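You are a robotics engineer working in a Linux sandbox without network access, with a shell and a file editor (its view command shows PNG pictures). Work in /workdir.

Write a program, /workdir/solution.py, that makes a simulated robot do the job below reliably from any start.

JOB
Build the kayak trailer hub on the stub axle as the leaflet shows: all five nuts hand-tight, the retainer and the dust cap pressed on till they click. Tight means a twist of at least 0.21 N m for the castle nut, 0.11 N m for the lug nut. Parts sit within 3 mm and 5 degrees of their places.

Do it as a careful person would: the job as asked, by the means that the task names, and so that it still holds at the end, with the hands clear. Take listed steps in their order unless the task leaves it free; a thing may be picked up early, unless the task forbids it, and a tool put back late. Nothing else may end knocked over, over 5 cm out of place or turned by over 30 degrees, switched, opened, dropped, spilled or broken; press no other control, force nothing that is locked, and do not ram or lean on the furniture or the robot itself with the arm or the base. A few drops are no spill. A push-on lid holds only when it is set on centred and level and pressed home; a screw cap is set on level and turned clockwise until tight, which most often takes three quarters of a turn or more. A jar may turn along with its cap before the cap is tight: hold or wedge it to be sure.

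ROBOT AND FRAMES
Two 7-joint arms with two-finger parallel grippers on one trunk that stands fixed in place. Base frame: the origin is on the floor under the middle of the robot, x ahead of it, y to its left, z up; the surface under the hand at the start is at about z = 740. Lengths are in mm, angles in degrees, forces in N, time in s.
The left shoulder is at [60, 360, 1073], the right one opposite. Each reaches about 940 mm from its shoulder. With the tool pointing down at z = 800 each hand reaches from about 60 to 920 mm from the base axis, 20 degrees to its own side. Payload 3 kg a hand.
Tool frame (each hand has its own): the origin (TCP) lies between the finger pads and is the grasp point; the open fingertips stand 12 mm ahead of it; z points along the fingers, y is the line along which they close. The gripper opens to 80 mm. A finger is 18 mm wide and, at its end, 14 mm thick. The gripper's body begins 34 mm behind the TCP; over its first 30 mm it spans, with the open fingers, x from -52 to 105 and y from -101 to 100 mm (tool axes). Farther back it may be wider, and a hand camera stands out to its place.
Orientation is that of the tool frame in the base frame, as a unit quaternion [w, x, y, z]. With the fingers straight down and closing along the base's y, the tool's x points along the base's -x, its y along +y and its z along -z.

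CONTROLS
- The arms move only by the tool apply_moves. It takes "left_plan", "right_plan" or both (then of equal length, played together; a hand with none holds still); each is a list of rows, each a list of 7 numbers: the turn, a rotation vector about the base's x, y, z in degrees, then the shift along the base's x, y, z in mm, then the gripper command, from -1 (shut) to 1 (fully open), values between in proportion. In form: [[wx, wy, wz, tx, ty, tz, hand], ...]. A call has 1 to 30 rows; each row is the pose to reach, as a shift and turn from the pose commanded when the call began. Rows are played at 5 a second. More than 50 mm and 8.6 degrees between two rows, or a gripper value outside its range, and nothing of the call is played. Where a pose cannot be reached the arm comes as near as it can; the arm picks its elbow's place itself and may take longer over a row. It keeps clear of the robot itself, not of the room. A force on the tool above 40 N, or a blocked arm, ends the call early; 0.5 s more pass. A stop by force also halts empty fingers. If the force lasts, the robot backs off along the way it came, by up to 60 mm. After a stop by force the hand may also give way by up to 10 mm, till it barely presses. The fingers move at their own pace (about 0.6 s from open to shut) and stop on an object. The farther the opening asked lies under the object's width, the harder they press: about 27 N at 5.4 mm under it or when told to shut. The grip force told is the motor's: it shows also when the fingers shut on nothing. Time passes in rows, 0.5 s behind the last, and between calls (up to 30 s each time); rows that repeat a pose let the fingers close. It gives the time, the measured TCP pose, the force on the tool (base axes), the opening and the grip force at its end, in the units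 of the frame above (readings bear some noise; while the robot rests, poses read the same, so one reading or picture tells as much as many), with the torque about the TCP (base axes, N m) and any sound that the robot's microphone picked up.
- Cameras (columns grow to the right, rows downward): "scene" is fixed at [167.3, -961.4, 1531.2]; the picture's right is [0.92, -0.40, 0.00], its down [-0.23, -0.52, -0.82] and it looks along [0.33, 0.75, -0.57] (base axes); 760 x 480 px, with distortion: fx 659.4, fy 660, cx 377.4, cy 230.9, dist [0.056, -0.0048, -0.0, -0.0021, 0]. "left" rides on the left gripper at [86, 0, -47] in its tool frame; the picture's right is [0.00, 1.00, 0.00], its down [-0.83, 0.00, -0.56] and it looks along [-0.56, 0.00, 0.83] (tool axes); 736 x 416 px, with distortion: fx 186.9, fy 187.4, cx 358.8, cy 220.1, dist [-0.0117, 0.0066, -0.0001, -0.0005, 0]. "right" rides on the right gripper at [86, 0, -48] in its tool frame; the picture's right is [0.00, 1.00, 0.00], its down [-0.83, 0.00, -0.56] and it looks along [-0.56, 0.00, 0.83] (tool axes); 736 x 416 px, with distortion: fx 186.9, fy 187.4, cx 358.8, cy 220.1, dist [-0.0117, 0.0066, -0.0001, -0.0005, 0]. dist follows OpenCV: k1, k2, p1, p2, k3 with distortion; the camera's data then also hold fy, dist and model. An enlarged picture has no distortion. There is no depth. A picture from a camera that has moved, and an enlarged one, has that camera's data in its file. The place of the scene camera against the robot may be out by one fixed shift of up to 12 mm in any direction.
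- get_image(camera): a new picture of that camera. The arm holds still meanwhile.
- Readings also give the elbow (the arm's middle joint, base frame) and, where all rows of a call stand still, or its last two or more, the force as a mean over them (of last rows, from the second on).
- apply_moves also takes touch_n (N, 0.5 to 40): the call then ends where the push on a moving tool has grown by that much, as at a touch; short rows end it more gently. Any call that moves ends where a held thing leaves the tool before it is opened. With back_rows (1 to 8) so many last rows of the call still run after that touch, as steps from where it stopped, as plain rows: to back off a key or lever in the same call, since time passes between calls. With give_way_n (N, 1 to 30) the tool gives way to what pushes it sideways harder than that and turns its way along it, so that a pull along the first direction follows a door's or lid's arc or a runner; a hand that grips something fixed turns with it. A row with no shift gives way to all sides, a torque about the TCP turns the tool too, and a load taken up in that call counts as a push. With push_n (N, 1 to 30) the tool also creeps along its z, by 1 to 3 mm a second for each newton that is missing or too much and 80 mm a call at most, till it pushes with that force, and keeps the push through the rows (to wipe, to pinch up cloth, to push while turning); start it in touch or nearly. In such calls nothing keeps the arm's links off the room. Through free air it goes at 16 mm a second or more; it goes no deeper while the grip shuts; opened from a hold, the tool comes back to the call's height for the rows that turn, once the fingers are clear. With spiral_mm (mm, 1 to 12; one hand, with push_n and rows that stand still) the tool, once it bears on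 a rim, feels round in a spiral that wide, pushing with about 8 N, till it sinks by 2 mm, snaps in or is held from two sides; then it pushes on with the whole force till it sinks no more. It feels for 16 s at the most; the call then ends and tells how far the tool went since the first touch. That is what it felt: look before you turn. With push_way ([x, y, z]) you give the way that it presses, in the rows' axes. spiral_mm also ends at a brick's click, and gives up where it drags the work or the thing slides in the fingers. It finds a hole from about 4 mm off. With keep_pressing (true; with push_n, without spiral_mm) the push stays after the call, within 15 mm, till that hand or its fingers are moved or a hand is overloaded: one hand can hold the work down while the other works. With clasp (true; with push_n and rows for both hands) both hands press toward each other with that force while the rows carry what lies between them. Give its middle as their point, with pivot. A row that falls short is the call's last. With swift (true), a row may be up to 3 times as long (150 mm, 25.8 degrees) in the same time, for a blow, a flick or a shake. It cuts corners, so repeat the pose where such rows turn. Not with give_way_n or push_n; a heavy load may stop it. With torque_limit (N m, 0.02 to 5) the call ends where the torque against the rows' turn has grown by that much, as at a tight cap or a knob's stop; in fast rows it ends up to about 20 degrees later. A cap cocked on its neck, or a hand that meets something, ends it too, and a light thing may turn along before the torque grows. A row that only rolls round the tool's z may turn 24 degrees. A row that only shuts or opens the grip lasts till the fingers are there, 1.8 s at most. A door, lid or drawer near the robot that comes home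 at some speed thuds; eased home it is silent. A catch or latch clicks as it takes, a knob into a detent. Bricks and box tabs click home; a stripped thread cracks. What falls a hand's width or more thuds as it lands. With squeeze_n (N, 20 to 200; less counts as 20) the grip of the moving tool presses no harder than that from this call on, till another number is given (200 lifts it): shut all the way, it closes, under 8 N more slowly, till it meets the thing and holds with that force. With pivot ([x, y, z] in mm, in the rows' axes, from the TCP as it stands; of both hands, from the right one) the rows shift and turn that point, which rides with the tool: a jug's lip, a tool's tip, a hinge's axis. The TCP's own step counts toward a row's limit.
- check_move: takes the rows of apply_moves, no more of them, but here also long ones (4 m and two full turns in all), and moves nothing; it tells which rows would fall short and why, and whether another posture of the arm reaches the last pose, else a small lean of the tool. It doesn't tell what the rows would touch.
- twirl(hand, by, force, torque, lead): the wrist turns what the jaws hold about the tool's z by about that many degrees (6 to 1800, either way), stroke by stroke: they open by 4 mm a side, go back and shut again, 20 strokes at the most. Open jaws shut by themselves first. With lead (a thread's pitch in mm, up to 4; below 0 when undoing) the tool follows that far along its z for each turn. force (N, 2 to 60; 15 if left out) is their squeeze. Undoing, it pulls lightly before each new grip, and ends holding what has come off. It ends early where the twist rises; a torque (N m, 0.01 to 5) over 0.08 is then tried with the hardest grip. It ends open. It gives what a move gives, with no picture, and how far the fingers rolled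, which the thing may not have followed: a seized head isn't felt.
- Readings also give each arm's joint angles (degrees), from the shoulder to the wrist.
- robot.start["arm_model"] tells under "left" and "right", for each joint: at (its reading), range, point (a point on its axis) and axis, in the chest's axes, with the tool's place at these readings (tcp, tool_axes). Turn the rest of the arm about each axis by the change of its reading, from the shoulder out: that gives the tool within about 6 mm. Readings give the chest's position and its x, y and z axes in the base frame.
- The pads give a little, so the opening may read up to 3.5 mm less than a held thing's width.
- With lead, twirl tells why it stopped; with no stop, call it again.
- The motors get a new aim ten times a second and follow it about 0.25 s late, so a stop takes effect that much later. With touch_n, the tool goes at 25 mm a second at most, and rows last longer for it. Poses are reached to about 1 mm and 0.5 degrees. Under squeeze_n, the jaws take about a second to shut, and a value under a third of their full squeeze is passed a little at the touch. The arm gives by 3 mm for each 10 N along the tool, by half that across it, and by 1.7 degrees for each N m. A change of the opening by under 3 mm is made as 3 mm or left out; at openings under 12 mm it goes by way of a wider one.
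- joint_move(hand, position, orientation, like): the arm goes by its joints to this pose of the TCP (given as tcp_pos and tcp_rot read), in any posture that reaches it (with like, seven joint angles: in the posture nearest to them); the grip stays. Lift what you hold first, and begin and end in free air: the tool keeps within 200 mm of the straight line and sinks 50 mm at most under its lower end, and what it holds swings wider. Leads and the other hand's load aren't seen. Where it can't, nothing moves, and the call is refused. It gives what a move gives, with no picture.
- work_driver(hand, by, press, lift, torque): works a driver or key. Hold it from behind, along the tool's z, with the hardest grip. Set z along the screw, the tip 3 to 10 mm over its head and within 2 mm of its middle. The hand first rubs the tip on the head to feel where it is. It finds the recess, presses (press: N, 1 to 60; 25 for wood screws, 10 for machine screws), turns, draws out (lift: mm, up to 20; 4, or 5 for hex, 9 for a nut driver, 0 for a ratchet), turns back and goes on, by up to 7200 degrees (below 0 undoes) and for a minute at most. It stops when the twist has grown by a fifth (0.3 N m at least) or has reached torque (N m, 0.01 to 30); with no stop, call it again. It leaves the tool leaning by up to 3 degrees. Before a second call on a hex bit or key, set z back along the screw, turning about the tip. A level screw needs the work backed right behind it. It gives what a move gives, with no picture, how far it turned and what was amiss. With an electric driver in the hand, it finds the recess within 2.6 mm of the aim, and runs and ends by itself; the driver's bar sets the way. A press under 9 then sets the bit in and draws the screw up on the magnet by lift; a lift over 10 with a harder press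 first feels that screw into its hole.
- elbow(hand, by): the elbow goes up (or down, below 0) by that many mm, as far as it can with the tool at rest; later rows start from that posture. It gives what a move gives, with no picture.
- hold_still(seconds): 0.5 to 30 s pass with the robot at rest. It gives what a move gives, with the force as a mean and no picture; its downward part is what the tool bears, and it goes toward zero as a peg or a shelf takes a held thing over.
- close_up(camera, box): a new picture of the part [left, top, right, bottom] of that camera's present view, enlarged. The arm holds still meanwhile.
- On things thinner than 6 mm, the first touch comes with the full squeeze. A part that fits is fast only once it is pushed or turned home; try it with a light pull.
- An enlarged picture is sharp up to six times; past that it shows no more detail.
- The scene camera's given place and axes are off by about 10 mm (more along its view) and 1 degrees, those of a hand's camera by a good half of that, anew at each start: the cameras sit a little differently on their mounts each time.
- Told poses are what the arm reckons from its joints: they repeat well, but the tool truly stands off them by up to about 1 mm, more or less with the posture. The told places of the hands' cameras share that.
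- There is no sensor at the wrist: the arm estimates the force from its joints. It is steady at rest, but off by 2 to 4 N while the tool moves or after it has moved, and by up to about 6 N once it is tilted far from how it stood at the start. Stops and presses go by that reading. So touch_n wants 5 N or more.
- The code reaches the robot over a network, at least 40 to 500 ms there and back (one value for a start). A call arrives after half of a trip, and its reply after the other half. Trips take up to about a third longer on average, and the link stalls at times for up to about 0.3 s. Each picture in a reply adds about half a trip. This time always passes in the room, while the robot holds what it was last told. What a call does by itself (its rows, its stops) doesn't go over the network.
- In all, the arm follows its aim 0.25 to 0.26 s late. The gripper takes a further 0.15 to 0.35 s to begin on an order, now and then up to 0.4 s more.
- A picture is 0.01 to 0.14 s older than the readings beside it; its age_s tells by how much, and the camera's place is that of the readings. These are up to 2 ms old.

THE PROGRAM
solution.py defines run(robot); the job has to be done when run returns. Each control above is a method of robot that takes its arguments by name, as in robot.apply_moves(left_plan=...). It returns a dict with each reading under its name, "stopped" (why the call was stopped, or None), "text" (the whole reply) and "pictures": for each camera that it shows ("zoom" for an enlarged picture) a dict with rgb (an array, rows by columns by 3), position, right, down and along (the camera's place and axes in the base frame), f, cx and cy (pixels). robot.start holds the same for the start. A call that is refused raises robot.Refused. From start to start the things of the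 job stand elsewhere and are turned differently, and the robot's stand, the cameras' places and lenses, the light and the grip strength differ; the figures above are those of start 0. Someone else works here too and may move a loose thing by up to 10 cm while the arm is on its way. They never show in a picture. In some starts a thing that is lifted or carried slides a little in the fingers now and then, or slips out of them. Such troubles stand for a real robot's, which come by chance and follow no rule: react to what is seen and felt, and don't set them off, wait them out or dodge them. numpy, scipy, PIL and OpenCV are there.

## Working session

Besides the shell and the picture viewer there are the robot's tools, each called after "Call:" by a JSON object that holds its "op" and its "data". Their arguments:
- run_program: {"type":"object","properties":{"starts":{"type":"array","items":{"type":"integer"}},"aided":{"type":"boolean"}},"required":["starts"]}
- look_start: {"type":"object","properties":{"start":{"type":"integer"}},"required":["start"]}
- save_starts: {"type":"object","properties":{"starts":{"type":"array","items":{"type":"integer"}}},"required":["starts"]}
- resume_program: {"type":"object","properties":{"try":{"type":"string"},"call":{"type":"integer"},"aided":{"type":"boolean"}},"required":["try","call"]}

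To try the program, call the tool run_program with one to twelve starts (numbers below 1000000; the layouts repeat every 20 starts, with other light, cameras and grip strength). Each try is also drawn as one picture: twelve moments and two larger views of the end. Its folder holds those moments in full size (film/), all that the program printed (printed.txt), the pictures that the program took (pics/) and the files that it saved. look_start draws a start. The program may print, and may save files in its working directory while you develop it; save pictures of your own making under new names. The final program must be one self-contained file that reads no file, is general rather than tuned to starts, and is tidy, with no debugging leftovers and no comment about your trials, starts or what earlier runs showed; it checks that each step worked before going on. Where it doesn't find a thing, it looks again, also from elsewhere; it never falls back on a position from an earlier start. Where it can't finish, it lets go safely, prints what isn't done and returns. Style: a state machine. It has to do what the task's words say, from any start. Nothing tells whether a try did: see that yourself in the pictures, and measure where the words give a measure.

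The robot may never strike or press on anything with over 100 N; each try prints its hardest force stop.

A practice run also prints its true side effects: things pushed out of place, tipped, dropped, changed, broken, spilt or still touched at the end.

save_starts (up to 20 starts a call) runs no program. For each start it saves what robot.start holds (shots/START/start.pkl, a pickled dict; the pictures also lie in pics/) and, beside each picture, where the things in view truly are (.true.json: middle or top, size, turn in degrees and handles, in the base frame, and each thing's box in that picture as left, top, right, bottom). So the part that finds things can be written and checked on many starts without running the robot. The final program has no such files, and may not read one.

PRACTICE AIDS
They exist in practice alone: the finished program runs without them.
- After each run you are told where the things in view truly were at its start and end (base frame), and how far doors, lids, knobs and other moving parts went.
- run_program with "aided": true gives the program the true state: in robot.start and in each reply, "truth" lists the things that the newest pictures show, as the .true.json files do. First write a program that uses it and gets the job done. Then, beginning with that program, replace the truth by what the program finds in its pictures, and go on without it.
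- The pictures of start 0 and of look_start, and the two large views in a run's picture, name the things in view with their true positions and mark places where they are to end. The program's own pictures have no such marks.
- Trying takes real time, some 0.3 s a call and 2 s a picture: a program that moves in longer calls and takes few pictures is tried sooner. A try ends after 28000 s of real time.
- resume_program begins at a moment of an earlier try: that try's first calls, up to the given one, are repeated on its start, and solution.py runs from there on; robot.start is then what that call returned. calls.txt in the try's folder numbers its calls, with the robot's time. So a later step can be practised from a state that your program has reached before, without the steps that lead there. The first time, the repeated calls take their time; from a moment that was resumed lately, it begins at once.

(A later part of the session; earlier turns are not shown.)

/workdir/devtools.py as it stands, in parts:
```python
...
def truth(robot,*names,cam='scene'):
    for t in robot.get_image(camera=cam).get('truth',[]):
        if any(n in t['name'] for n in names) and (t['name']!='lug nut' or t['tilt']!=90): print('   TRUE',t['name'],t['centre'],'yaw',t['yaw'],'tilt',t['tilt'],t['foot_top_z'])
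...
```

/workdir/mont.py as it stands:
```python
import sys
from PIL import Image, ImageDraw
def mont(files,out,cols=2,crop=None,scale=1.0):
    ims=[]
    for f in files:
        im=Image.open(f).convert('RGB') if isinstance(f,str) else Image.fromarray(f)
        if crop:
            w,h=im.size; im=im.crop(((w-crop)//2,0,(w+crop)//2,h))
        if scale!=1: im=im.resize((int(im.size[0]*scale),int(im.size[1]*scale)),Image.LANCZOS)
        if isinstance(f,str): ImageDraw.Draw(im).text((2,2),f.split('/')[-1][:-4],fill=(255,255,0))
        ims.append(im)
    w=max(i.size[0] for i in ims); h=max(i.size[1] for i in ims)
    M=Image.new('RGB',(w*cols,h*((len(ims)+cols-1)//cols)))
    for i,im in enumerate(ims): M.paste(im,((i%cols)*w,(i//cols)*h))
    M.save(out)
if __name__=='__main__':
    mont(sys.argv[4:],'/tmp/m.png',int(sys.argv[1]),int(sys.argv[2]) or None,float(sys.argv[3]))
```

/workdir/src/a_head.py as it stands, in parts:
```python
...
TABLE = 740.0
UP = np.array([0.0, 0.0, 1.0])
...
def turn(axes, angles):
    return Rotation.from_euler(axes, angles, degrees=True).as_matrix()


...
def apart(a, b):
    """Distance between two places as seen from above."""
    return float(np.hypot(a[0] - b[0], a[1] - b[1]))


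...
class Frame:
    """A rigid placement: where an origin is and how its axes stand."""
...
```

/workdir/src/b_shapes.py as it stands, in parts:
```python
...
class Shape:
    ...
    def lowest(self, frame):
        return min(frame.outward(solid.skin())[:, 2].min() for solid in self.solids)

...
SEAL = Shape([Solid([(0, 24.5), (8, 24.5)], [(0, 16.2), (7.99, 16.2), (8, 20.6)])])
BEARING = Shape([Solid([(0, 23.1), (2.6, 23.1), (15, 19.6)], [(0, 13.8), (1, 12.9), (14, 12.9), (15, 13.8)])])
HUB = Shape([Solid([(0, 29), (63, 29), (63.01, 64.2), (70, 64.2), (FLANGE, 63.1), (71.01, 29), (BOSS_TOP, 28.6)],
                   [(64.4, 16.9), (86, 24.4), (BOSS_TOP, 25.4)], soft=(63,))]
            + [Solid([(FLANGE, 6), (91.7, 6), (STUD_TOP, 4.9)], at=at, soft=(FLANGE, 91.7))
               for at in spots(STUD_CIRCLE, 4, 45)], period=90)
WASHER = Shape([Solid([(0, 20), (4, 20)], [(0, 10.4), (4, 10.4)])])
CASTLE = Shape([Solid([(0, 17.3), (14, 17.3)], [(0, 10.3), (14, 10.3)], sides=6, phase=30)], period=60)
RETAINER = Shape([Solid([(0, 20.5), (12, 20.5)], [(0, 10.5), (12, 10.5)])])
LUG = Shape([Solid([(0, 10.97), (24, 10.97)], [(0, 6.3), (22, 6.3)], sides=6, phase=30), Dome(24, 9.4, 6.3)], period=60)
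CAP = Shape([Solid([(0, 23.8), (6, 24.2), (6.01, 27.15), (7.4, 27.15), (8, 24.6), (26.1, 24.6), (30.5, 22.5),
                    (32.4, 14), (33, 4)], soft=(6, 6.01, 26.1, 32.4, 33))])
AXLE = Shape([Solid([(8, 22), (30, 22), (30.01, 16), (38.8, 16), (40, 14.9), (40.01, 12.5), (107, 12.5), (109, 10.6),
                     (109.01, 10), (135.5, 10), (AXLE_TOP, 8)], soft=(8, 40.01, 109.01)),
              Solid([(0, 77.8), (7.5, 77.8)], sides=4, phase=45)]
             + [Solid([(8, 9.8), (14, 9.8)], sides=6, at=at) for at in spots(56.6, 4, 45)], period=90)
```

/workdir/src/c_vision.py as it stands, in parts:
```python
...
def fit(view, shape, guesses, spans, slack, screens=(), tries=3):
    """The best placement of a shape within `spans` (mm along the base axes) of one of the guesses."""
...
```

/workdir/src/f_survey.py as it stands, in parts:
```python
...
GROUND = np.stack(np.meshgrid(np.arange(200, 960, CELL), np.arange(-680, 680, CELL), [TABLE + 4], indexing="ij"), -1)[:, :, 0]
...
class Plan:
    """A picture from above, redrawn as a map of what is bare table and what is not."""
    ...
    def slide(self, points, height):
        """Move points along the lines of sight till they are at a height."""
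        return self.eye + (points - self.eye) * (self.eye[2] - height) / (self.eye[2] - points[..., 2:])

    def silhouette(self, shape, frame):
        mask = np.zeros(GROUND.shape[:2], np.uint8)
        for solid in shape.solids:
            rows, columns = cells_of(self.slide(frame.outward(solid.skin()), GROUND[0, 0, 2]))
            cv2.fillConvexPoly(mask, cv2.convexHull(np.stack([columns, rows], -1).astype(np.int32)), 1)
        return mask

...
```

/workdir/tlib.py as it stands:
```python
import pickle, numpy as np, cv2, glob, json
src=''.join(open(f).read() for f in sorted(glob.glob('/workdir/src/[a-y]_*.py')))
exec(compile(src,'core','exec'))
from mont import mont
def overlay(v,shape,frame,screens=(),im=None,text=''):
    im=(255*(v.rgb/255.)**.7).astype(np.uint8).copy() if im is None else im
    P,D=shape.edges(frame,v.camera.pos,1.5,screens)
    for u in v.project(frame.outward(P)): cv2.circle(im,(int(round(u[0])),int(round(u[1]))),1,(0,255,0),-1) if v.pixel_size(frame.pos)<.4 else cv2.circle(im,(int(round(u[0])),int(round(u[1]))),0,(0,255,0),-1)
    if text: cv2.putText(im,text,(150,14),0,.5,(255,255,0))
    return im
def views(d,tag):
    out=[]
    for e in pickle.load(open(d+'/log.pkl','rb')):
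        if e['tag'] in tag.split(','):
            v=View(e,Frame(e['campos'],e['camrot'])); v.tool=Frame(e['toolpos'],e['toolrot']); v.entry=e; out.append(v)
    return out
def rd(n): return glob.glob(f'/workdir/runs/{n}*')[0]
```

```bash
cd /workdir
cat > /tmp/t4.py <<'EOF'
import sys; sys.path.insert(0,'/workdir')
from tlib import *
import time
def resting(shape,place,tilt,yaw,floor=TABLE):
    rot=turn('ZY',[yaw,tilt]); f=Frame(np.array([place[0],place[1],0.])-rot[:,2]*shape.height/2,rot)
    return Frame(f.pos+(floor-shape.lowest(f))*UP,rot)
H=dict(seal=(SEAL,0,0,4),bup=(BEARING,0,0,7),bdown=(BEARING,180,0,10),wstand=(WASHER,0,17.5,12),wtable=(WASHER,0,0,3),castle=(CASTLE,0,0,8),ret=(RETAINER,0,0,6),lug=(LUG,90,0,9),lugup=(LUG,0,0,15),cap=(CAP,0,0,17),hub=(HUB,0,0,70),axle=(AXLE,0,0,6))
out=[]
for n in sys.argv[1:]:
    d=rd('023_start'+n); T=pickle.load(open(d+'/truth.pkl','rb')); t0=time.time()
    for v in views(d,'survey,blob'):
        if v.entry['tag']=='survey': p=Plan(v); continue
        place,r,red,blue=v.entry['blob']; res={}
        for k,(sh,tilt,floor,crest) in H.items():
            if (r>42)!=(k in('hub','axle')): continue
            c=p.slide(place,TABLE+crest)
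            yaws=np.arange(0,360 if tilt==90 else sh.period or 1,15)
            s=18 if r>42 else 12
            m=fit(v,sh,[resting(sh,c,tilt,y,TABLE+floor) for y in yaws],(s,s,0),[5,5,1,.1,.1,10],tries=4)
            sil=p.silhouette(sh,m.frame)>0
            near=np.linalg.norm(GROUND-place,axis=-1)<1.5*r+10
            cl=(p.clutter>0)&(near|sil)
            res[k]=(m.score,(cl&sil).sum()/max(1,sil.sum()),(cl&sil).sum()/max(1,cl.sum()),m.frame)
        c=p.slide(place,TABLE+(9 if r<60 else 70))
        t=min((t for t in T if t['name']!='washer stand'),key=lambda t:apart(t['centre'],c)); 
        out.append((n,t if apart(t['centre'],c)<22 else None,place,r,red,blue,res,np.degrees(np.arctan(apart(place,p.eye)/340))))
    print(n,time.time()-t0,flush=True)
pickle.dump([(a,b,c,d,e,f,{k:(*x[:3],x[3].pos,x[3].rot) for k,x in g.items()},h) for a,b,c,d,e,f,g,h in out],open('/tmp/cls_%s.pkl'%sys.argv[1],'wb'))
EOF
(python3 /tmp/t4.py 5 8 9 & python3 /tmp/t4.py 12 15 19; wait)
cat > /tmp/t5.py <<'EOF'
import pickle,glob,numpy as np,collections
R=sum((pickle.load(open(f,'rb')) for f in glob.glob('/tmp/cls_*.pkl')),[])
def label(t):
    if t is None: return None
    n=t['name']
    return 'bup' if 'bear' in n and t['tilt']<90 else 'bdown' if 'bear' in n else {'grease seal':'seal','alloy wheel hub':'hub','spindle washer':'wstand','castle nut':'castle','blue nut retainer':'ret','lug nut':'lug','dust cap':'cap'}.get(n)
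G=collections.defaultdict(list)
for n,t,place,r,red,blue,res,ob in R:
    l=label(t) or ('axle' if 'axle' in res and res['axle'][0]>.35 else None)
    if l in res:
        o=max((k for k in res if k!=l),key=lambda k:res[k][0]); G[l].append((r,red,blue,*res[l][:3],res[o][0],res[l][0]-res[o][0]))
        if res[l][0]-res[o][0]<.1: print('close',n,l,'r %.0f ob %.0f'%(r,ob),np.round(res[l][:3],2),o,np.round(res[o][:3],2))
    else:
        o=max(res,key=lambda k:res[k][0]); G['none'].append((r,red,blue,*res[o][:3],0,0))
        if res[o][0]>.3: print('none',n,l,place.round(),'r %.0f'%r,o,np.round(res[o][:3],2))
np.set_printoptions(linewidth=200,suppress=True)
print('r red blue score in cover other margin')
for l,x in G.items(): x=np.array(x); print(l,len(x),x.min(0).round(2),x.max(0).round(2))
EOF
python3 /tmp/t5.py
```

```text
5 42.24754071235657
12 44.70660352706909
15 43.629074573516846
8 60.002607583999634
19 47.02099847793579
9 59.71630787849426
none 12 None [838. 204. 744.] r 18 lug [0.36 0.93 0.39]
none 12 None [912. 528. 744.] r 18 lug [0.32 0.96 0.43]
none 12 None [914. 486. 744.] r 16 lug [0.31 0.82 0.49]
none 12 None [920. 404. 744.] r 6 lug [0.36 0.46 0.81]
none 12 None [ 610. -164.  744.] r 8 lug [0.34 0.72 0.92]
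none 12 None [558.  44. 744.] r 16 lug [0.44 1.   0.39]
close 12 wstand r 28 ob 13 [0.8  0.97 0.4 ] ret [0.76 0.97 0.41]
none 15 None [882. 408. 744.] r 17 lug [0.38 0.9  0.4 ]
none 15 None [836. 180. 744.] r 16 lug [0.44 1.   0.43]
none 15 None [844. 548. 744.] r 10 lug [0.39 0.99 0.66]
none 15 None [820. 606. 744.] r 10 lug [0.4  1.   0.78]
none 15 None [876. 442. 744.] r 8 lug [0.44 0.82 0.81]
close 15 cap r 28 ob 47 [0.39 0.97 0.91] lug [0.29 1.   0.26]
none 15 None [886. 418. 744.] r 20 lug [0.38 0.78 0.28]
none 15 None [870. 452. 744.] r 12 lug [0.38 0.69 0.53]
none 15 None [556. -84. 744.] r 8 lug [0.38 0.49 0.68]
none 15 None [ 728. -272.  744.] r 25 cap [0.35 0.69 0.99]
close 15 wstand r 23 ob 33 [0.31 0.96 0.43] lug [0.46 1.   0.24]
close 15 wstand r 10 ob 38 [0.16 0.63 0.89] wtable [0.37 0.94 1.  ]
none 15 None [594. -54. 744.] r 9 lugup [0.42 0.44 0.77]
none 15 None [550. -90. 744.] r 11 lug [0.35 0.95 0.79]
close 15 wstand r 27 ob 3 [0.79 0.98 0.43] ret [0.76 0.98 0.43]
none 15 None [318. 234. 744.] r 6 lug [0.43 0.15 0.62]
close 15 wstand r 32 ob 39 [0.22 1.   0.34] lug [0.41 1.   0.19]
close 15 ret r 23 ob 6 [0.67 1.   0.82] wstand [0.67 1.   0.82]
none 19 None [696.  62. 744.] r 10 lugup [0.42 0.99 0.81]
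none 19 None [692. -10. 744.] r 8 lug [0.51 0.57 0.67]
close 19 bdown r 34 ob 37 [0.16 1.   0.31] cap [0.22 1.   0.49]
close 19 wstand r 32 ob 28 [0.79 1.   0.33] ret [0.7  1.   0.37]
close 19 lug r 13 ob 33 [0.44 0.83 0.78] lugup [0.42 0.98 0.86]
none 19 None [736. 502. 744.] r 11 lug [0.44 0.61 0.64]
none 19 None [732. 476. 744.] r 10 lugup [0.32 0.51 0.57]
close 19 lug r 11 ob 47 [0.29 0.43 0.78] wtable [0.23 0.4  1.  ]
close 19 cap r 26 ob 41 [0.33 0.95 0.96] lug [0.31 1.   0.27]
close 19 wstand r 34 ob 46 [0.3  1.   0.33] lugup [0.27 1.   0.21]
none 19 None [650. 188. 744.] r 17 lugup [0.33 0.96 0.55]
none 19 None [650. 222. 744.] r 16 lug [0.45 0.93 0.52]
none 19 None [700. 188. 744.] r 16 lugup [0.34 0.98 0.63]
none 19 None [720. 224. 744.] r 16 lug [0.5  0.92 0.6 ]
none 19 None [602. 148. 744.] r 10 lugup [0.31 0.95 0.8 ]
none 5 None [894. 546. 744.] r 10 lug [0.35 0.99 0.71]
close 5 wstand r 26 ob 38 [0.28 0.99 0.47] cap [0.24 0.88 0.85]
none 5 None [894. 544. 744.] r 8 lug [0.31 0.93 0.82]
close 5 wstand r 33 ob 43 [0.31 1.   0.35] lug [0.32 1.   0.2 ]
none 5 None [640. -78. 744.] r 10 lugup [0.4  1.   0.62]
none 5 None [566.  36. 744.] r 24 lugup [0.39 0.99 0.16]
none 5 None [ 870. -254.  744.] r 30 lug [0.36 1.   0.14]
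none 5 None [644.  74. 744.] r 14 lugup [0.34 0.98 0.52]
none 5 None [558.  40. 744.] r 16 lug [0.36 0.89 0.36]
none 5 None [568. 294. 744.] r 10 wstand [0.4  0.7  0.99]
none 5 None [550. -54. 744.] r 6 lug [0.35 0.99 0.93]
none 8 None [724. 510. 744.] r 27 lugup [0.38 1.   0.17]
none 8 None [658. 506. 744.] r 20 lugup [0.34 0.69 0.19]
none 8 None [452. 504. 744.] r 16 lug [0.45 0.75 0.34]
none 8 None [498. 504. 744.] r 15 lug [0.41 0.63 0.29]
none 8 None [556. 502. 744.] r 15 lug [0.42 0.51 0.3 ]
close 8 lug r 7 ob 29 [0.3  0.67 0.77] castle [0.2 0.6 1. ]
none 8 None [806. 388. 744.] r 37 lug [0.32 1.   0.09]
none 8 None [810. 502. 744.] r 24 lug [0.49 0.98 0.18]
none 8 None [766. 502. 744.] r 22 lugup [0.36 0.9  0.18]
none 8 None [702. 506. 744.] r 18 lugup [0.35 0.73 0.2 ]
none 8 None [604. 502. 744.] r 14 lug [0.43 0.93 0.54]
none 8 None [838. 190. 744.] r 8 lugup [0.34 0.19 0.53]
none 8 None [806. 388. 744.] r 37 lug [0.4  1.   0.13]
none 8 None [894. 188. 744.] r 14 lug [0.42 0.6  0.33]
none 8 None [890. 504. 744.] r 9 lug [0.4  0.38 0.7 ]
none 8 None [844. 210. 744.] r 8 lug [0.36 0.42 0.53]
none 8 None [ 540. -250.  744.] r 11 lug [0.48 0.69 0.67]
none 8 None [250. 412. 744.] r 7 lugup [0.37 0.22 0.35]
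none 8 None [582. 500. 744.] r 6 lug [0.43 0.15 0.92]
none 8 None [404. 506. 744.] r 15 lug [0.32 0.84 0.44]
none 8 None [454. 506. 744.] r 15 lug [0.37 0.98 0.44]
none 8 None [506. 502. 744.] r 13 lugup [0.34 0.57 0.37]
none 8 None [274. 490. 744.] r 7 lugup [0.35 0.9  0.89]
none 8 None [352. 510. 744.] r 6 lug [0.43 0.3  0.62]
none 8 None [476. -84. 744.] r 10 lug [0.32 0.89 0.88]
close 8 wstand r 24 ob 7 [0.78 0.96 0.46] ret [0.78 0.96 0.47]
none 8 None [886. 194. 744.] r 18 wtable [0.33 0.85 0.57]
none 8 None [850. 214. 744.] r 12 lug [0.31 0.59 0.44]
none 8 None [816. 214. 744.] r 7 lug [0.43 0.43 0.84]
none 8 None [840. 190. 744.] r 7 lug [0.31 0.46 0.76]
close 8 wstand r 28 ob 39 [0.25 1.   0.4 ] wtable [0.29 1.   0.36]
none 8 None [270. 220. 744.] r 8 lug [0.44 0.22 0.31]
close 8 lug r 20 ob 39 [0.47 0.95 0.34] lugup [0.46 0.99 0.33]
none 8 None [552. -88. 744.] r 13 lug [0.44 0.94 0.74]
none 8 None [ 546. -166.  744.] r 12 lugup [0.4  0.87 0.5 ]
none 8 None [556.  22. 744.] r 11 lugup [0.31 0.86 0.7 ]
close 9 wstand r 29 ob 54 [0.23 0.98 0.38] cap [0.27 0.91 0.88]
none 9 None [692. -10. 744.] r 10 lug [0.46 0.5  0.7 ]
none 9 None [958. 626. 744.] r 41 lug [0.34 1.   0.28]
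none 9 None [770.   8. 744.] r 18 lug [0.47 0.66 0.32]
none 9 None [848. 332. 744.] r 7 lug [0.41 1.   0.78]
close 9 wstand r 26 ob 26 [0.21 1.   0.39] lug [0.25 1.   0.21]
none 9 None [852. 330. 744.] r 9 lug [0.43 0.97 0.75]
none 9 None [762. -44. 744.] r 6 lug [0.36 0.8  0.9 ]
none 9 None [958. 494. 744.] r 6 lug [0.39 0.23 1.  ]
close 9 ret r 23 ob 51 [0.54 1.   0.88] wstand [0.53 1.   0.7 ]
none 9 None [500. 408. 744.] r 6 wstand [0.39 0.66 0.98]
none 9 None [ 556. -186.  744.] r 26 cap [0.67 0.72 0.97]
none 9 None [396. 316. 744.] r 23 lug [0.51 0.91 0.18]
none 9 None [612.  82. 744.] r 22 lug [0.51 1.   0.22]
close 9 bup r 12 ob 44 [0.45 0.48 1.  ] bdown [0.42 0.43 0.99]
none 9 None [500. 404. 744.] r 7 wstand [0.35 0.59 1.  ]
none 9 None [402. 510. 744.] r 16 lug [0.44 0.91 0.33]
none 9 None [608.  -2. 744.] r 12 lug [0.34 0.96 0.82]
none 9 None [ 734. -662.  744.] r 12 lug [0.35 0.72 0.43]
close 9 wstand r 33 ob 49 [0.24 1.   0.34] wtable [0.25 1.   0.29]
none 9 None [856. -64. 744.] r 22 lug [0.49 1.   0.22]
none 9 None [652. 134. 744.] r 16 lugup [0.32 0.96 0.39]
close 9 bdown r 10 ob 17 [0.13 0.51 1.  ] lug [0.22 0.67 0.6 ]
none 9 None [704. 118. 744.] r 16 lugup [0.42 1.   0.62]
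none 9 None [724. 146. 744.] r 16 lug [0.48 0.91 0.54]
none 9 None [764. -42. 744.] r 10 lug [0.44 0.96 0.8 ]
none 9 None [394. 166. 744.] r 26 lug [0.41 0.93 0.16]
r red blue score in cover other margin
seal 34 [23.97  0.24 -0.4   0.85  0.94  0.85  0.29  0.39] [27.57  0.83  0.12  0.97  1.    0.98  0.52  0.64]
bup 28 [11.59 -0.13 -0.12  0.45  0.48  0.81  0.35  0.03] [25.2   0.1   0.53  0.93  1.    1.    0.63  0.48]
lug 139 [ 6.39 -0.18 -0.03  0.29  0.36  0.3   0.19  0.01] [19.99  0.24  0.56  0.88  1.    1.    0.46  0.63]
none 156 [ 6.39 -0.28 -0.45  0.07  0.12  0.09  0.    0.  ] [62.    0.26  0.54  0.67  1.    1.    0.    0.  ]
hub 13 [77.49 -0.22  0.4   0.49  0.95  0.74  0.16  0.28] [80.29 -0.17  0.52  0.77  1.    0.99  0.24  0.54]
ret 27 [22.39 -0.26  0.66  0.54  0.99  0.52  0.4  -0.  ] [24.77 -0.07  1.42  0.93  1.    0.96  0.71  0.35]
wstand 31 [ 9.99 -0.05 -0.31  0.16  0.63  0.3   0.24 -0.22] [33.97  0.22  0.51  0.92  1.    0.89  0.78  0.54]
axle 30 [46.   -0.19  0.42  0.37  0.54  0.78  0.11  0.25] [58.   -0.14  0.49  0.68  1.    1.    0.2   0.51]
bdown 33 [ 9.99 -0.11  0.2   0.13  0.51  0.31  0.22 -0.09] [33.56  0.06  0.49  0.91  1.    1.    0.5   0.47]
castle 26 [15.18 -0.01 -0.71  0.56  0.88  0.82  0.35  0.11] [19.58  0.3   0.19  0.91  1.    0.96  0.6   0.44]
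cap 28 [24.77 -0.16  0.31  0.33  0.94  0.78  0.23  0.02] [30.37 -0.04  0.49  0.99  0.99  0.96  0.41  0.7 ]
```

```bash
cd /workdir && ls && cat build.sh && wc -l src/*
```

```text
__pycache__
ba.py
build.sh
devlib.py
devtools.py
exp.py
expl.py
finger.pkl
fingerfit.py
mont.py
pics
prof.py
runs
shots
shw.py
solution.py
src
start0
tlib.py
#!/bin/bash
cd /workdir
case $1 in
 exp) cat src/[a-y]_*.py devtools.py expl.py exp.py > solution.py;;
 dev) cat src/*.py devrun.py > solution.py;;
 final) cat src/*.py > solution.py;;
esac
python3 -m py_compile solution.py
  105 src/a_head.py
  154 src/b_shapes.py
  128 src/c_vision.py
  134 src/d_arm.py
   31 src/e_room.py
   77 src/f_survey.py
  629 total
```

```bash
cd /workdir && cat src/a_head.py src/b_shapes.py
```

```text
"""Builds the kayak trailer hub on its stub axle, in the order of the leaflet.

Lengths are in mm, angles in degrees, forces in N and twists in N m. A tool pose is
[x, y, z, yaw, lean, roll]: all angles zero is fingers down with the camera towards the robot,
and a positive lean raises the camera.
"""
from dataclasses import dataclass, field

import cv2
import numpy as np
from scipy import ndimage
from scipy.spatial.transform import Rotation

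TABLE = 740.0
UP = np.array([0.0, 0.0, 1.0])
FINGERS_DOWN = np.diag([-1.0, 1.0, -1.0])
FULL_GAP = 80.0
FINGERTIP = 12.0


class Setback(Exception):
    """A step did not work out; the state machine decides how to go on."""


# ---------------------------------------------------------------- geometry

def turn(axes, angles):
    return Rotation.from_euler(axes, angles, degrees=True).as_matrix()


def heading(angle):
    return np.array([np.cos(np.radians(angle)), np.sin(np.radians(angle)), 0.0])


def bearing_of(vector):
    return float(np.degrees(np.arctan2(vector[1], vector[0])))


def wrap(angle, period=360.0):
    return (angle + period / 2) % period - period / 2


def unit(vectors):
    return vectors / np.maximum(np.linalg.norm(vectors, axis=-1, keepdims=True), 1e-9)


def apart(a, b):
    """Distance between two places as seen from above."""
    return float(np.hypot(a[0] - b[0], a[1] - b[1]))


@dataclass
class Frame:
    """A rigid placement: where an origin is and how its axes stand."""
    pos: np.ndarray
    rot: np.ndarray = field(default_factory=lambda: np.eye(3))

    def __matmul__(self, other):
        return Frame(self.pos + self.rot @ other.pos, self.rot @ other.rot)

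    def inverse(self):
        return Frame(-self.rot.T @ self.pos, self.rot.T)

    def outward(self, points):
        return points @ self.rot.T + self.pos

    def inward(self, points):
        return (points - self.pos) @ self.rot

    @property
    def axis(self):
        return self.rot[:, 2]

    @property
    def tilt(self):
        return float(np.degrees(np.arccos(np.clip(self.rot[2, 2], -1, 1))))

    @property
    def yaw(self):
        return bearing_of(self.rot[:, 0])


def upright(place, height, yaw=0.0):
    return Frame(np.array([place[0], place[1], height], float), turn("z", yaw))


def pose_at(point, yaw=0.0, lean=0.0, roll=0.0):
    return np.array([*point, yaw, lean, roll], float)


def frame_of(pose):
    return Frame(np.array(pose[:3], float), turn("ZYX", pose[3:]) @ FINGERS_DOWN)


def pose_of(frame, yaw_near):
    yaw, lean, roll = Rotation.from_matrix(frame.rot @ FINGERS_DOWN).as_euler("ZYX", degrees=True)
    return pose_at(frame.pos, yaw_near + wrap(yaw - yaw_near), lean, roll)


def raised(pose, by):
    return pose + [0, 0, by, 0, 0, 0]


def at_height(pose, height):
    return raised(pose, height - pose[2])


# ---------------------------------------------------------------- shapes of the parts

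def ring(z, r, angles):
    return np.stack([r * np.cos(angles), r * np.sin(angles), np.full(len(angles), z)], -1)


class Solid:
    """A turned or faceted body. Profiles are (height, radius) pairs from bottom to top; a
    faceted body's radius is taken over its corners, one of which lies at the angle `phase`."""

    def __init__(self, outer, inner=(), sides=0, phase=0.0, at=(0.0, 0.0), soft=()):
        self.outer = np.array(outer, float)
        self.inner = np.array(inner, float).reshape(-1, 2)
        self.sides, self.phase = sides, np.radians(phase)
        self.at = np.array([*at, 0.0])
        self.soft = soft

    def contains(self, points, inset=0.3):
        x, y, z = np.moveaxis(points - self.at, -1, 0)
        radius = reach = np.hypot(x, y)
        if self.sides:
            half = np.pi / self.sides
            reach = radius * np.cos((np.arctan2(y, x) - self.phase) % (2 * half) - half) / np.cos(half)
        inside = (z > self.outer[0, 0] + inset) & (z < self.outer[-1, 0] - inset)
        inside &= reach < np.interp(z, *self.outer.T) - inset
        if len(self.inner):
            inside &= (radius > np.interp(z, *self.inner.T) + inset) | (z > self.inner[-1, 0] + inset)
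        return inside

    def skin(self):
        angles = self.phase + np.linspace(0, 2 * np.pi, self.sides or 24, endpoint=False)
        return np.concatenate([ring(z, r, angles) for z, r in self.outer]) + self.at

    def edges(self, eye, spacing):
        """Points on the creases and outlines as seen from `eye`, with the edges' directions."""
        def line(a, b):
            count = int(round(np.linalg.norm(b - a) / spacing))
            share = (np.arange(count)[:, None] + 0.5) / max(count, 1)
            return a + share * (b - a), np.tile(unit(b - a), (count, 1))

        def circle(z, r):
            angles = np.linspace(0, 2 * np.pi, max(8, int(2 * np.pi * r / spacing)), endpoint=False)
            return ring(z, r, angles), ring(0, 1, angles + np.pi / 2)

        pieces = [circle(z, r) for z, r in self.inner]
        creases = [(z, r) for z, r in self.outer if z not in self.soft]
        corners = self.phase + np.linspace(0, 2 * np.pi, self.sides + 1)
        for z, r in creases:
            rim = ring(z, r, corners)
            pieces += [line(a, b) for a, b in zip(rim, rim[1:])] if self.sides else [circle(z, r)]
        ex, ey, ez = eye - self.at
        for (z0, r0), (z1, r1) in zip(self.outer, self.outer[1:]):
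            angles = corners[:-1]
            if not self.sides:
                graze = (r0 + (r1 - r0) / max(z1 - z0, 1e-3) * (ez - z0)) / max(np.hypot(ex, ey), 1e-3)
                if abs(graze) >= 1:
                    continue
                angles = np.arctan2(ey, ex) + np.array([-1, 1]) * np.arccos(graze)
            pieces += [line(a, b) for a, b in zip(ring(z0, r0, angles), ring(z1, r1, angles))]
        points, directions = map(np.concatenate, zip(*pieces))
        return points + self.at, directions


class Dome(Solid):
    """Half an ellipsoid on a base at the height `foot`."""

    def __init__(self, foot, radius, rise):
        super().__init__([(foot + rise * np.sin(a), radius * np.cos(a)) for a in np.linspace(0, 1.5, 8)])
        self.centre, self.scale = foot * UP, np.array([radius, radius, rise])

    def edges(self, eye, spacing):
        sight = (eye - self.centre) / self.scale
        first = unit(np.cross(sight, [0.01, 0.02, 1.0]))
        second = unit(np.cross(sight, first))
        angles = np.linspace(0, 2 * np.pi, int(2 * np.pi * self.scale[0] / spacing), endpoint=False)[:, None]
        outline = np.cos(angles) * first + np.sin(angles) * second + sight / (sight @ sight)
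        along = np.cos(angles) * second - np.sin(angles) * first
        upper = outline[:, 2] > 0
        return self.centre + outline[upper] * self.scale, unit(along[upper] * self.scale)


class Shape:
    """A part made of solids. Its origin is the middle of its underside when it is mounted."""

    def __init__(self, solids, period=0.0):
        self.solids, self.period = solids, period
        self.height = max(s.outer[-1, 0] for s in solids)
        self.radius = max(s.outer[:, 1].max() + np.hypot(*s.at[:2]) for s in solids)

    def contains(self, points):
        return np.any([solid.contains(points) for solid in self.solids], axis=0)

    def lowest(self, frame):
        return min(frame.outward(solid.skin())[:, 2].min() for solid in self.solids)

    def posts(self, frame):
        """The part as upright posts (x, y, radius, top) that the hand has to keep clear of."""
        lying = np.sin(np.radians(frame.tilt))
        return [(x, y, r, top + r * lying) for solid in self.solids for z, r in solid.outer
                for x, y, top in [frame.outward(solid.at + z * UP)]]

    def edges(self, frame, eye, spacing, screens=()):
        """The edges that show from `eye`; `screens` are (body, frame) pairs that may hide some."""
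        local = frame.inward(eye)
        points, directions = map(np.concatenate, zip(*[s.edges(local, spacing) for s in self.solids]))
        steps = np.cumsum(np.linspace(0.8, 4.0, 30))[None, :, None]
        sight = points[:, None] + unit(local - points)[:, None] * steps
        hidden = self.contains(sight).any(1)
        for body, place in screens:
            hidden |= body.contains((place.inverse() @ frame).outward(sight)).any(1)
        return points[~hidden], directions[~hidden]


class Fingers:
    """The two fingers as a screen in front of a held part, in the tool frame."""

    def __init__(self, gap):
        self.gap = gap

    def contains(self, points):
        x, y, z = np.moveaxis(points, -1, 0)
        out = np.abs(y) - self.gap / 2
        inner, outer = np.interp(z, [-22, -7], [9, -1.5]), np.interp(z, [-22, -5], [27, 16])
        return (np.abs(x) < 10.5) & (z < FINGERTIP + 1) & (out > inner) & (out < outer)


def spots(radius, count, first):
    return [tuple(radius * heading(first + 360.0 * k / count)[:2]) for k in range(count)]


STUD_CIRCLE = 50.8
AXLE_TOP = 138.0
FLANGE = 71.0
BOSS_TOP = 87.0
STUD_TOP = 93.0

SEAL = Shape([Solid([(0, 24.5), (8, 24.5)], [(0, 16.2), (7.99, 16.2), (8, 20.6)])])
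BEARING = Shape([Solid([(0, 23.1), (2.6, 23.1), (15, 19.6)], [(0, 13.8), (1, 12.9), (14, 12.9), (15, 13.8)])])
HUB = Shape([Solid([(0, 29), (63, 29), (63.01, 64.2), (70, 64.2), (FLANGE, 63.1), (71.01, 29), (BOSS_TOP, 28.6)],
                   [(64.4, 16.9), (86, 24.4), (BOSS_TOP, 25.4)], soft=(63,))]
            + [Solid([(FLANGE, 6), (91.7, 6), (STUD_TOP, 4.9)], at=at, soft=(FLANGE, 91.7))
               for at in spots(STUD_CIRCLE, 4, 45)], period=90)
WASHER = Shape([Solid([(0, 20), (4, 20)], [(0, 10.4), (4, 10.4)])])
CASTLE = Shape([Solid([(0, 17.3), (14, 17.3)], [(0, 10.3), (14, 10.3)], sides=6, phase=30)], period=60)
RETAINER = Shape([Solid([(0, 20.5), (12, 20.5)], [(0, 10.5), (12, 10.5)])])
LUG = Shape([Solid([(0, 10.97), (24, 10.97)], [(0, 6.3), (22, 6.3)], sides=6, phase=30), Dome(24, 9.4, 6.3)], period=60)
CAP = Shape([Solid([(0, 23.8), (6, 24.2), (6.01, 27.15), (7.4, 27.15), (8, 24.6), (26.1, 24.6), (30.5, 22.5),
                    (32.4, 14), (33, 4)], soft=(6, 6.01, 26.1, 32.4, 33))])
AXLE = Shape([Solid([(8, 22), (30, 22), (30.01, 16), (38.8, 16), (40, 14.9), (40.01, 12.5), (107, 12.5), (109, 10.6),
                     (109.01, 10), (135.5, 10), (AXLE_TOP, 8)], soft=(8, 40.01, 109.01)),
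              Solid([(0, 77.8), (7.5, 77.8)], sides=4, phase=45)]
             + [Solid([(8, 9.8), (14, 9.8)], sides=6, at=at) for at in spots(56.6, 4, 45)], period=90)
```

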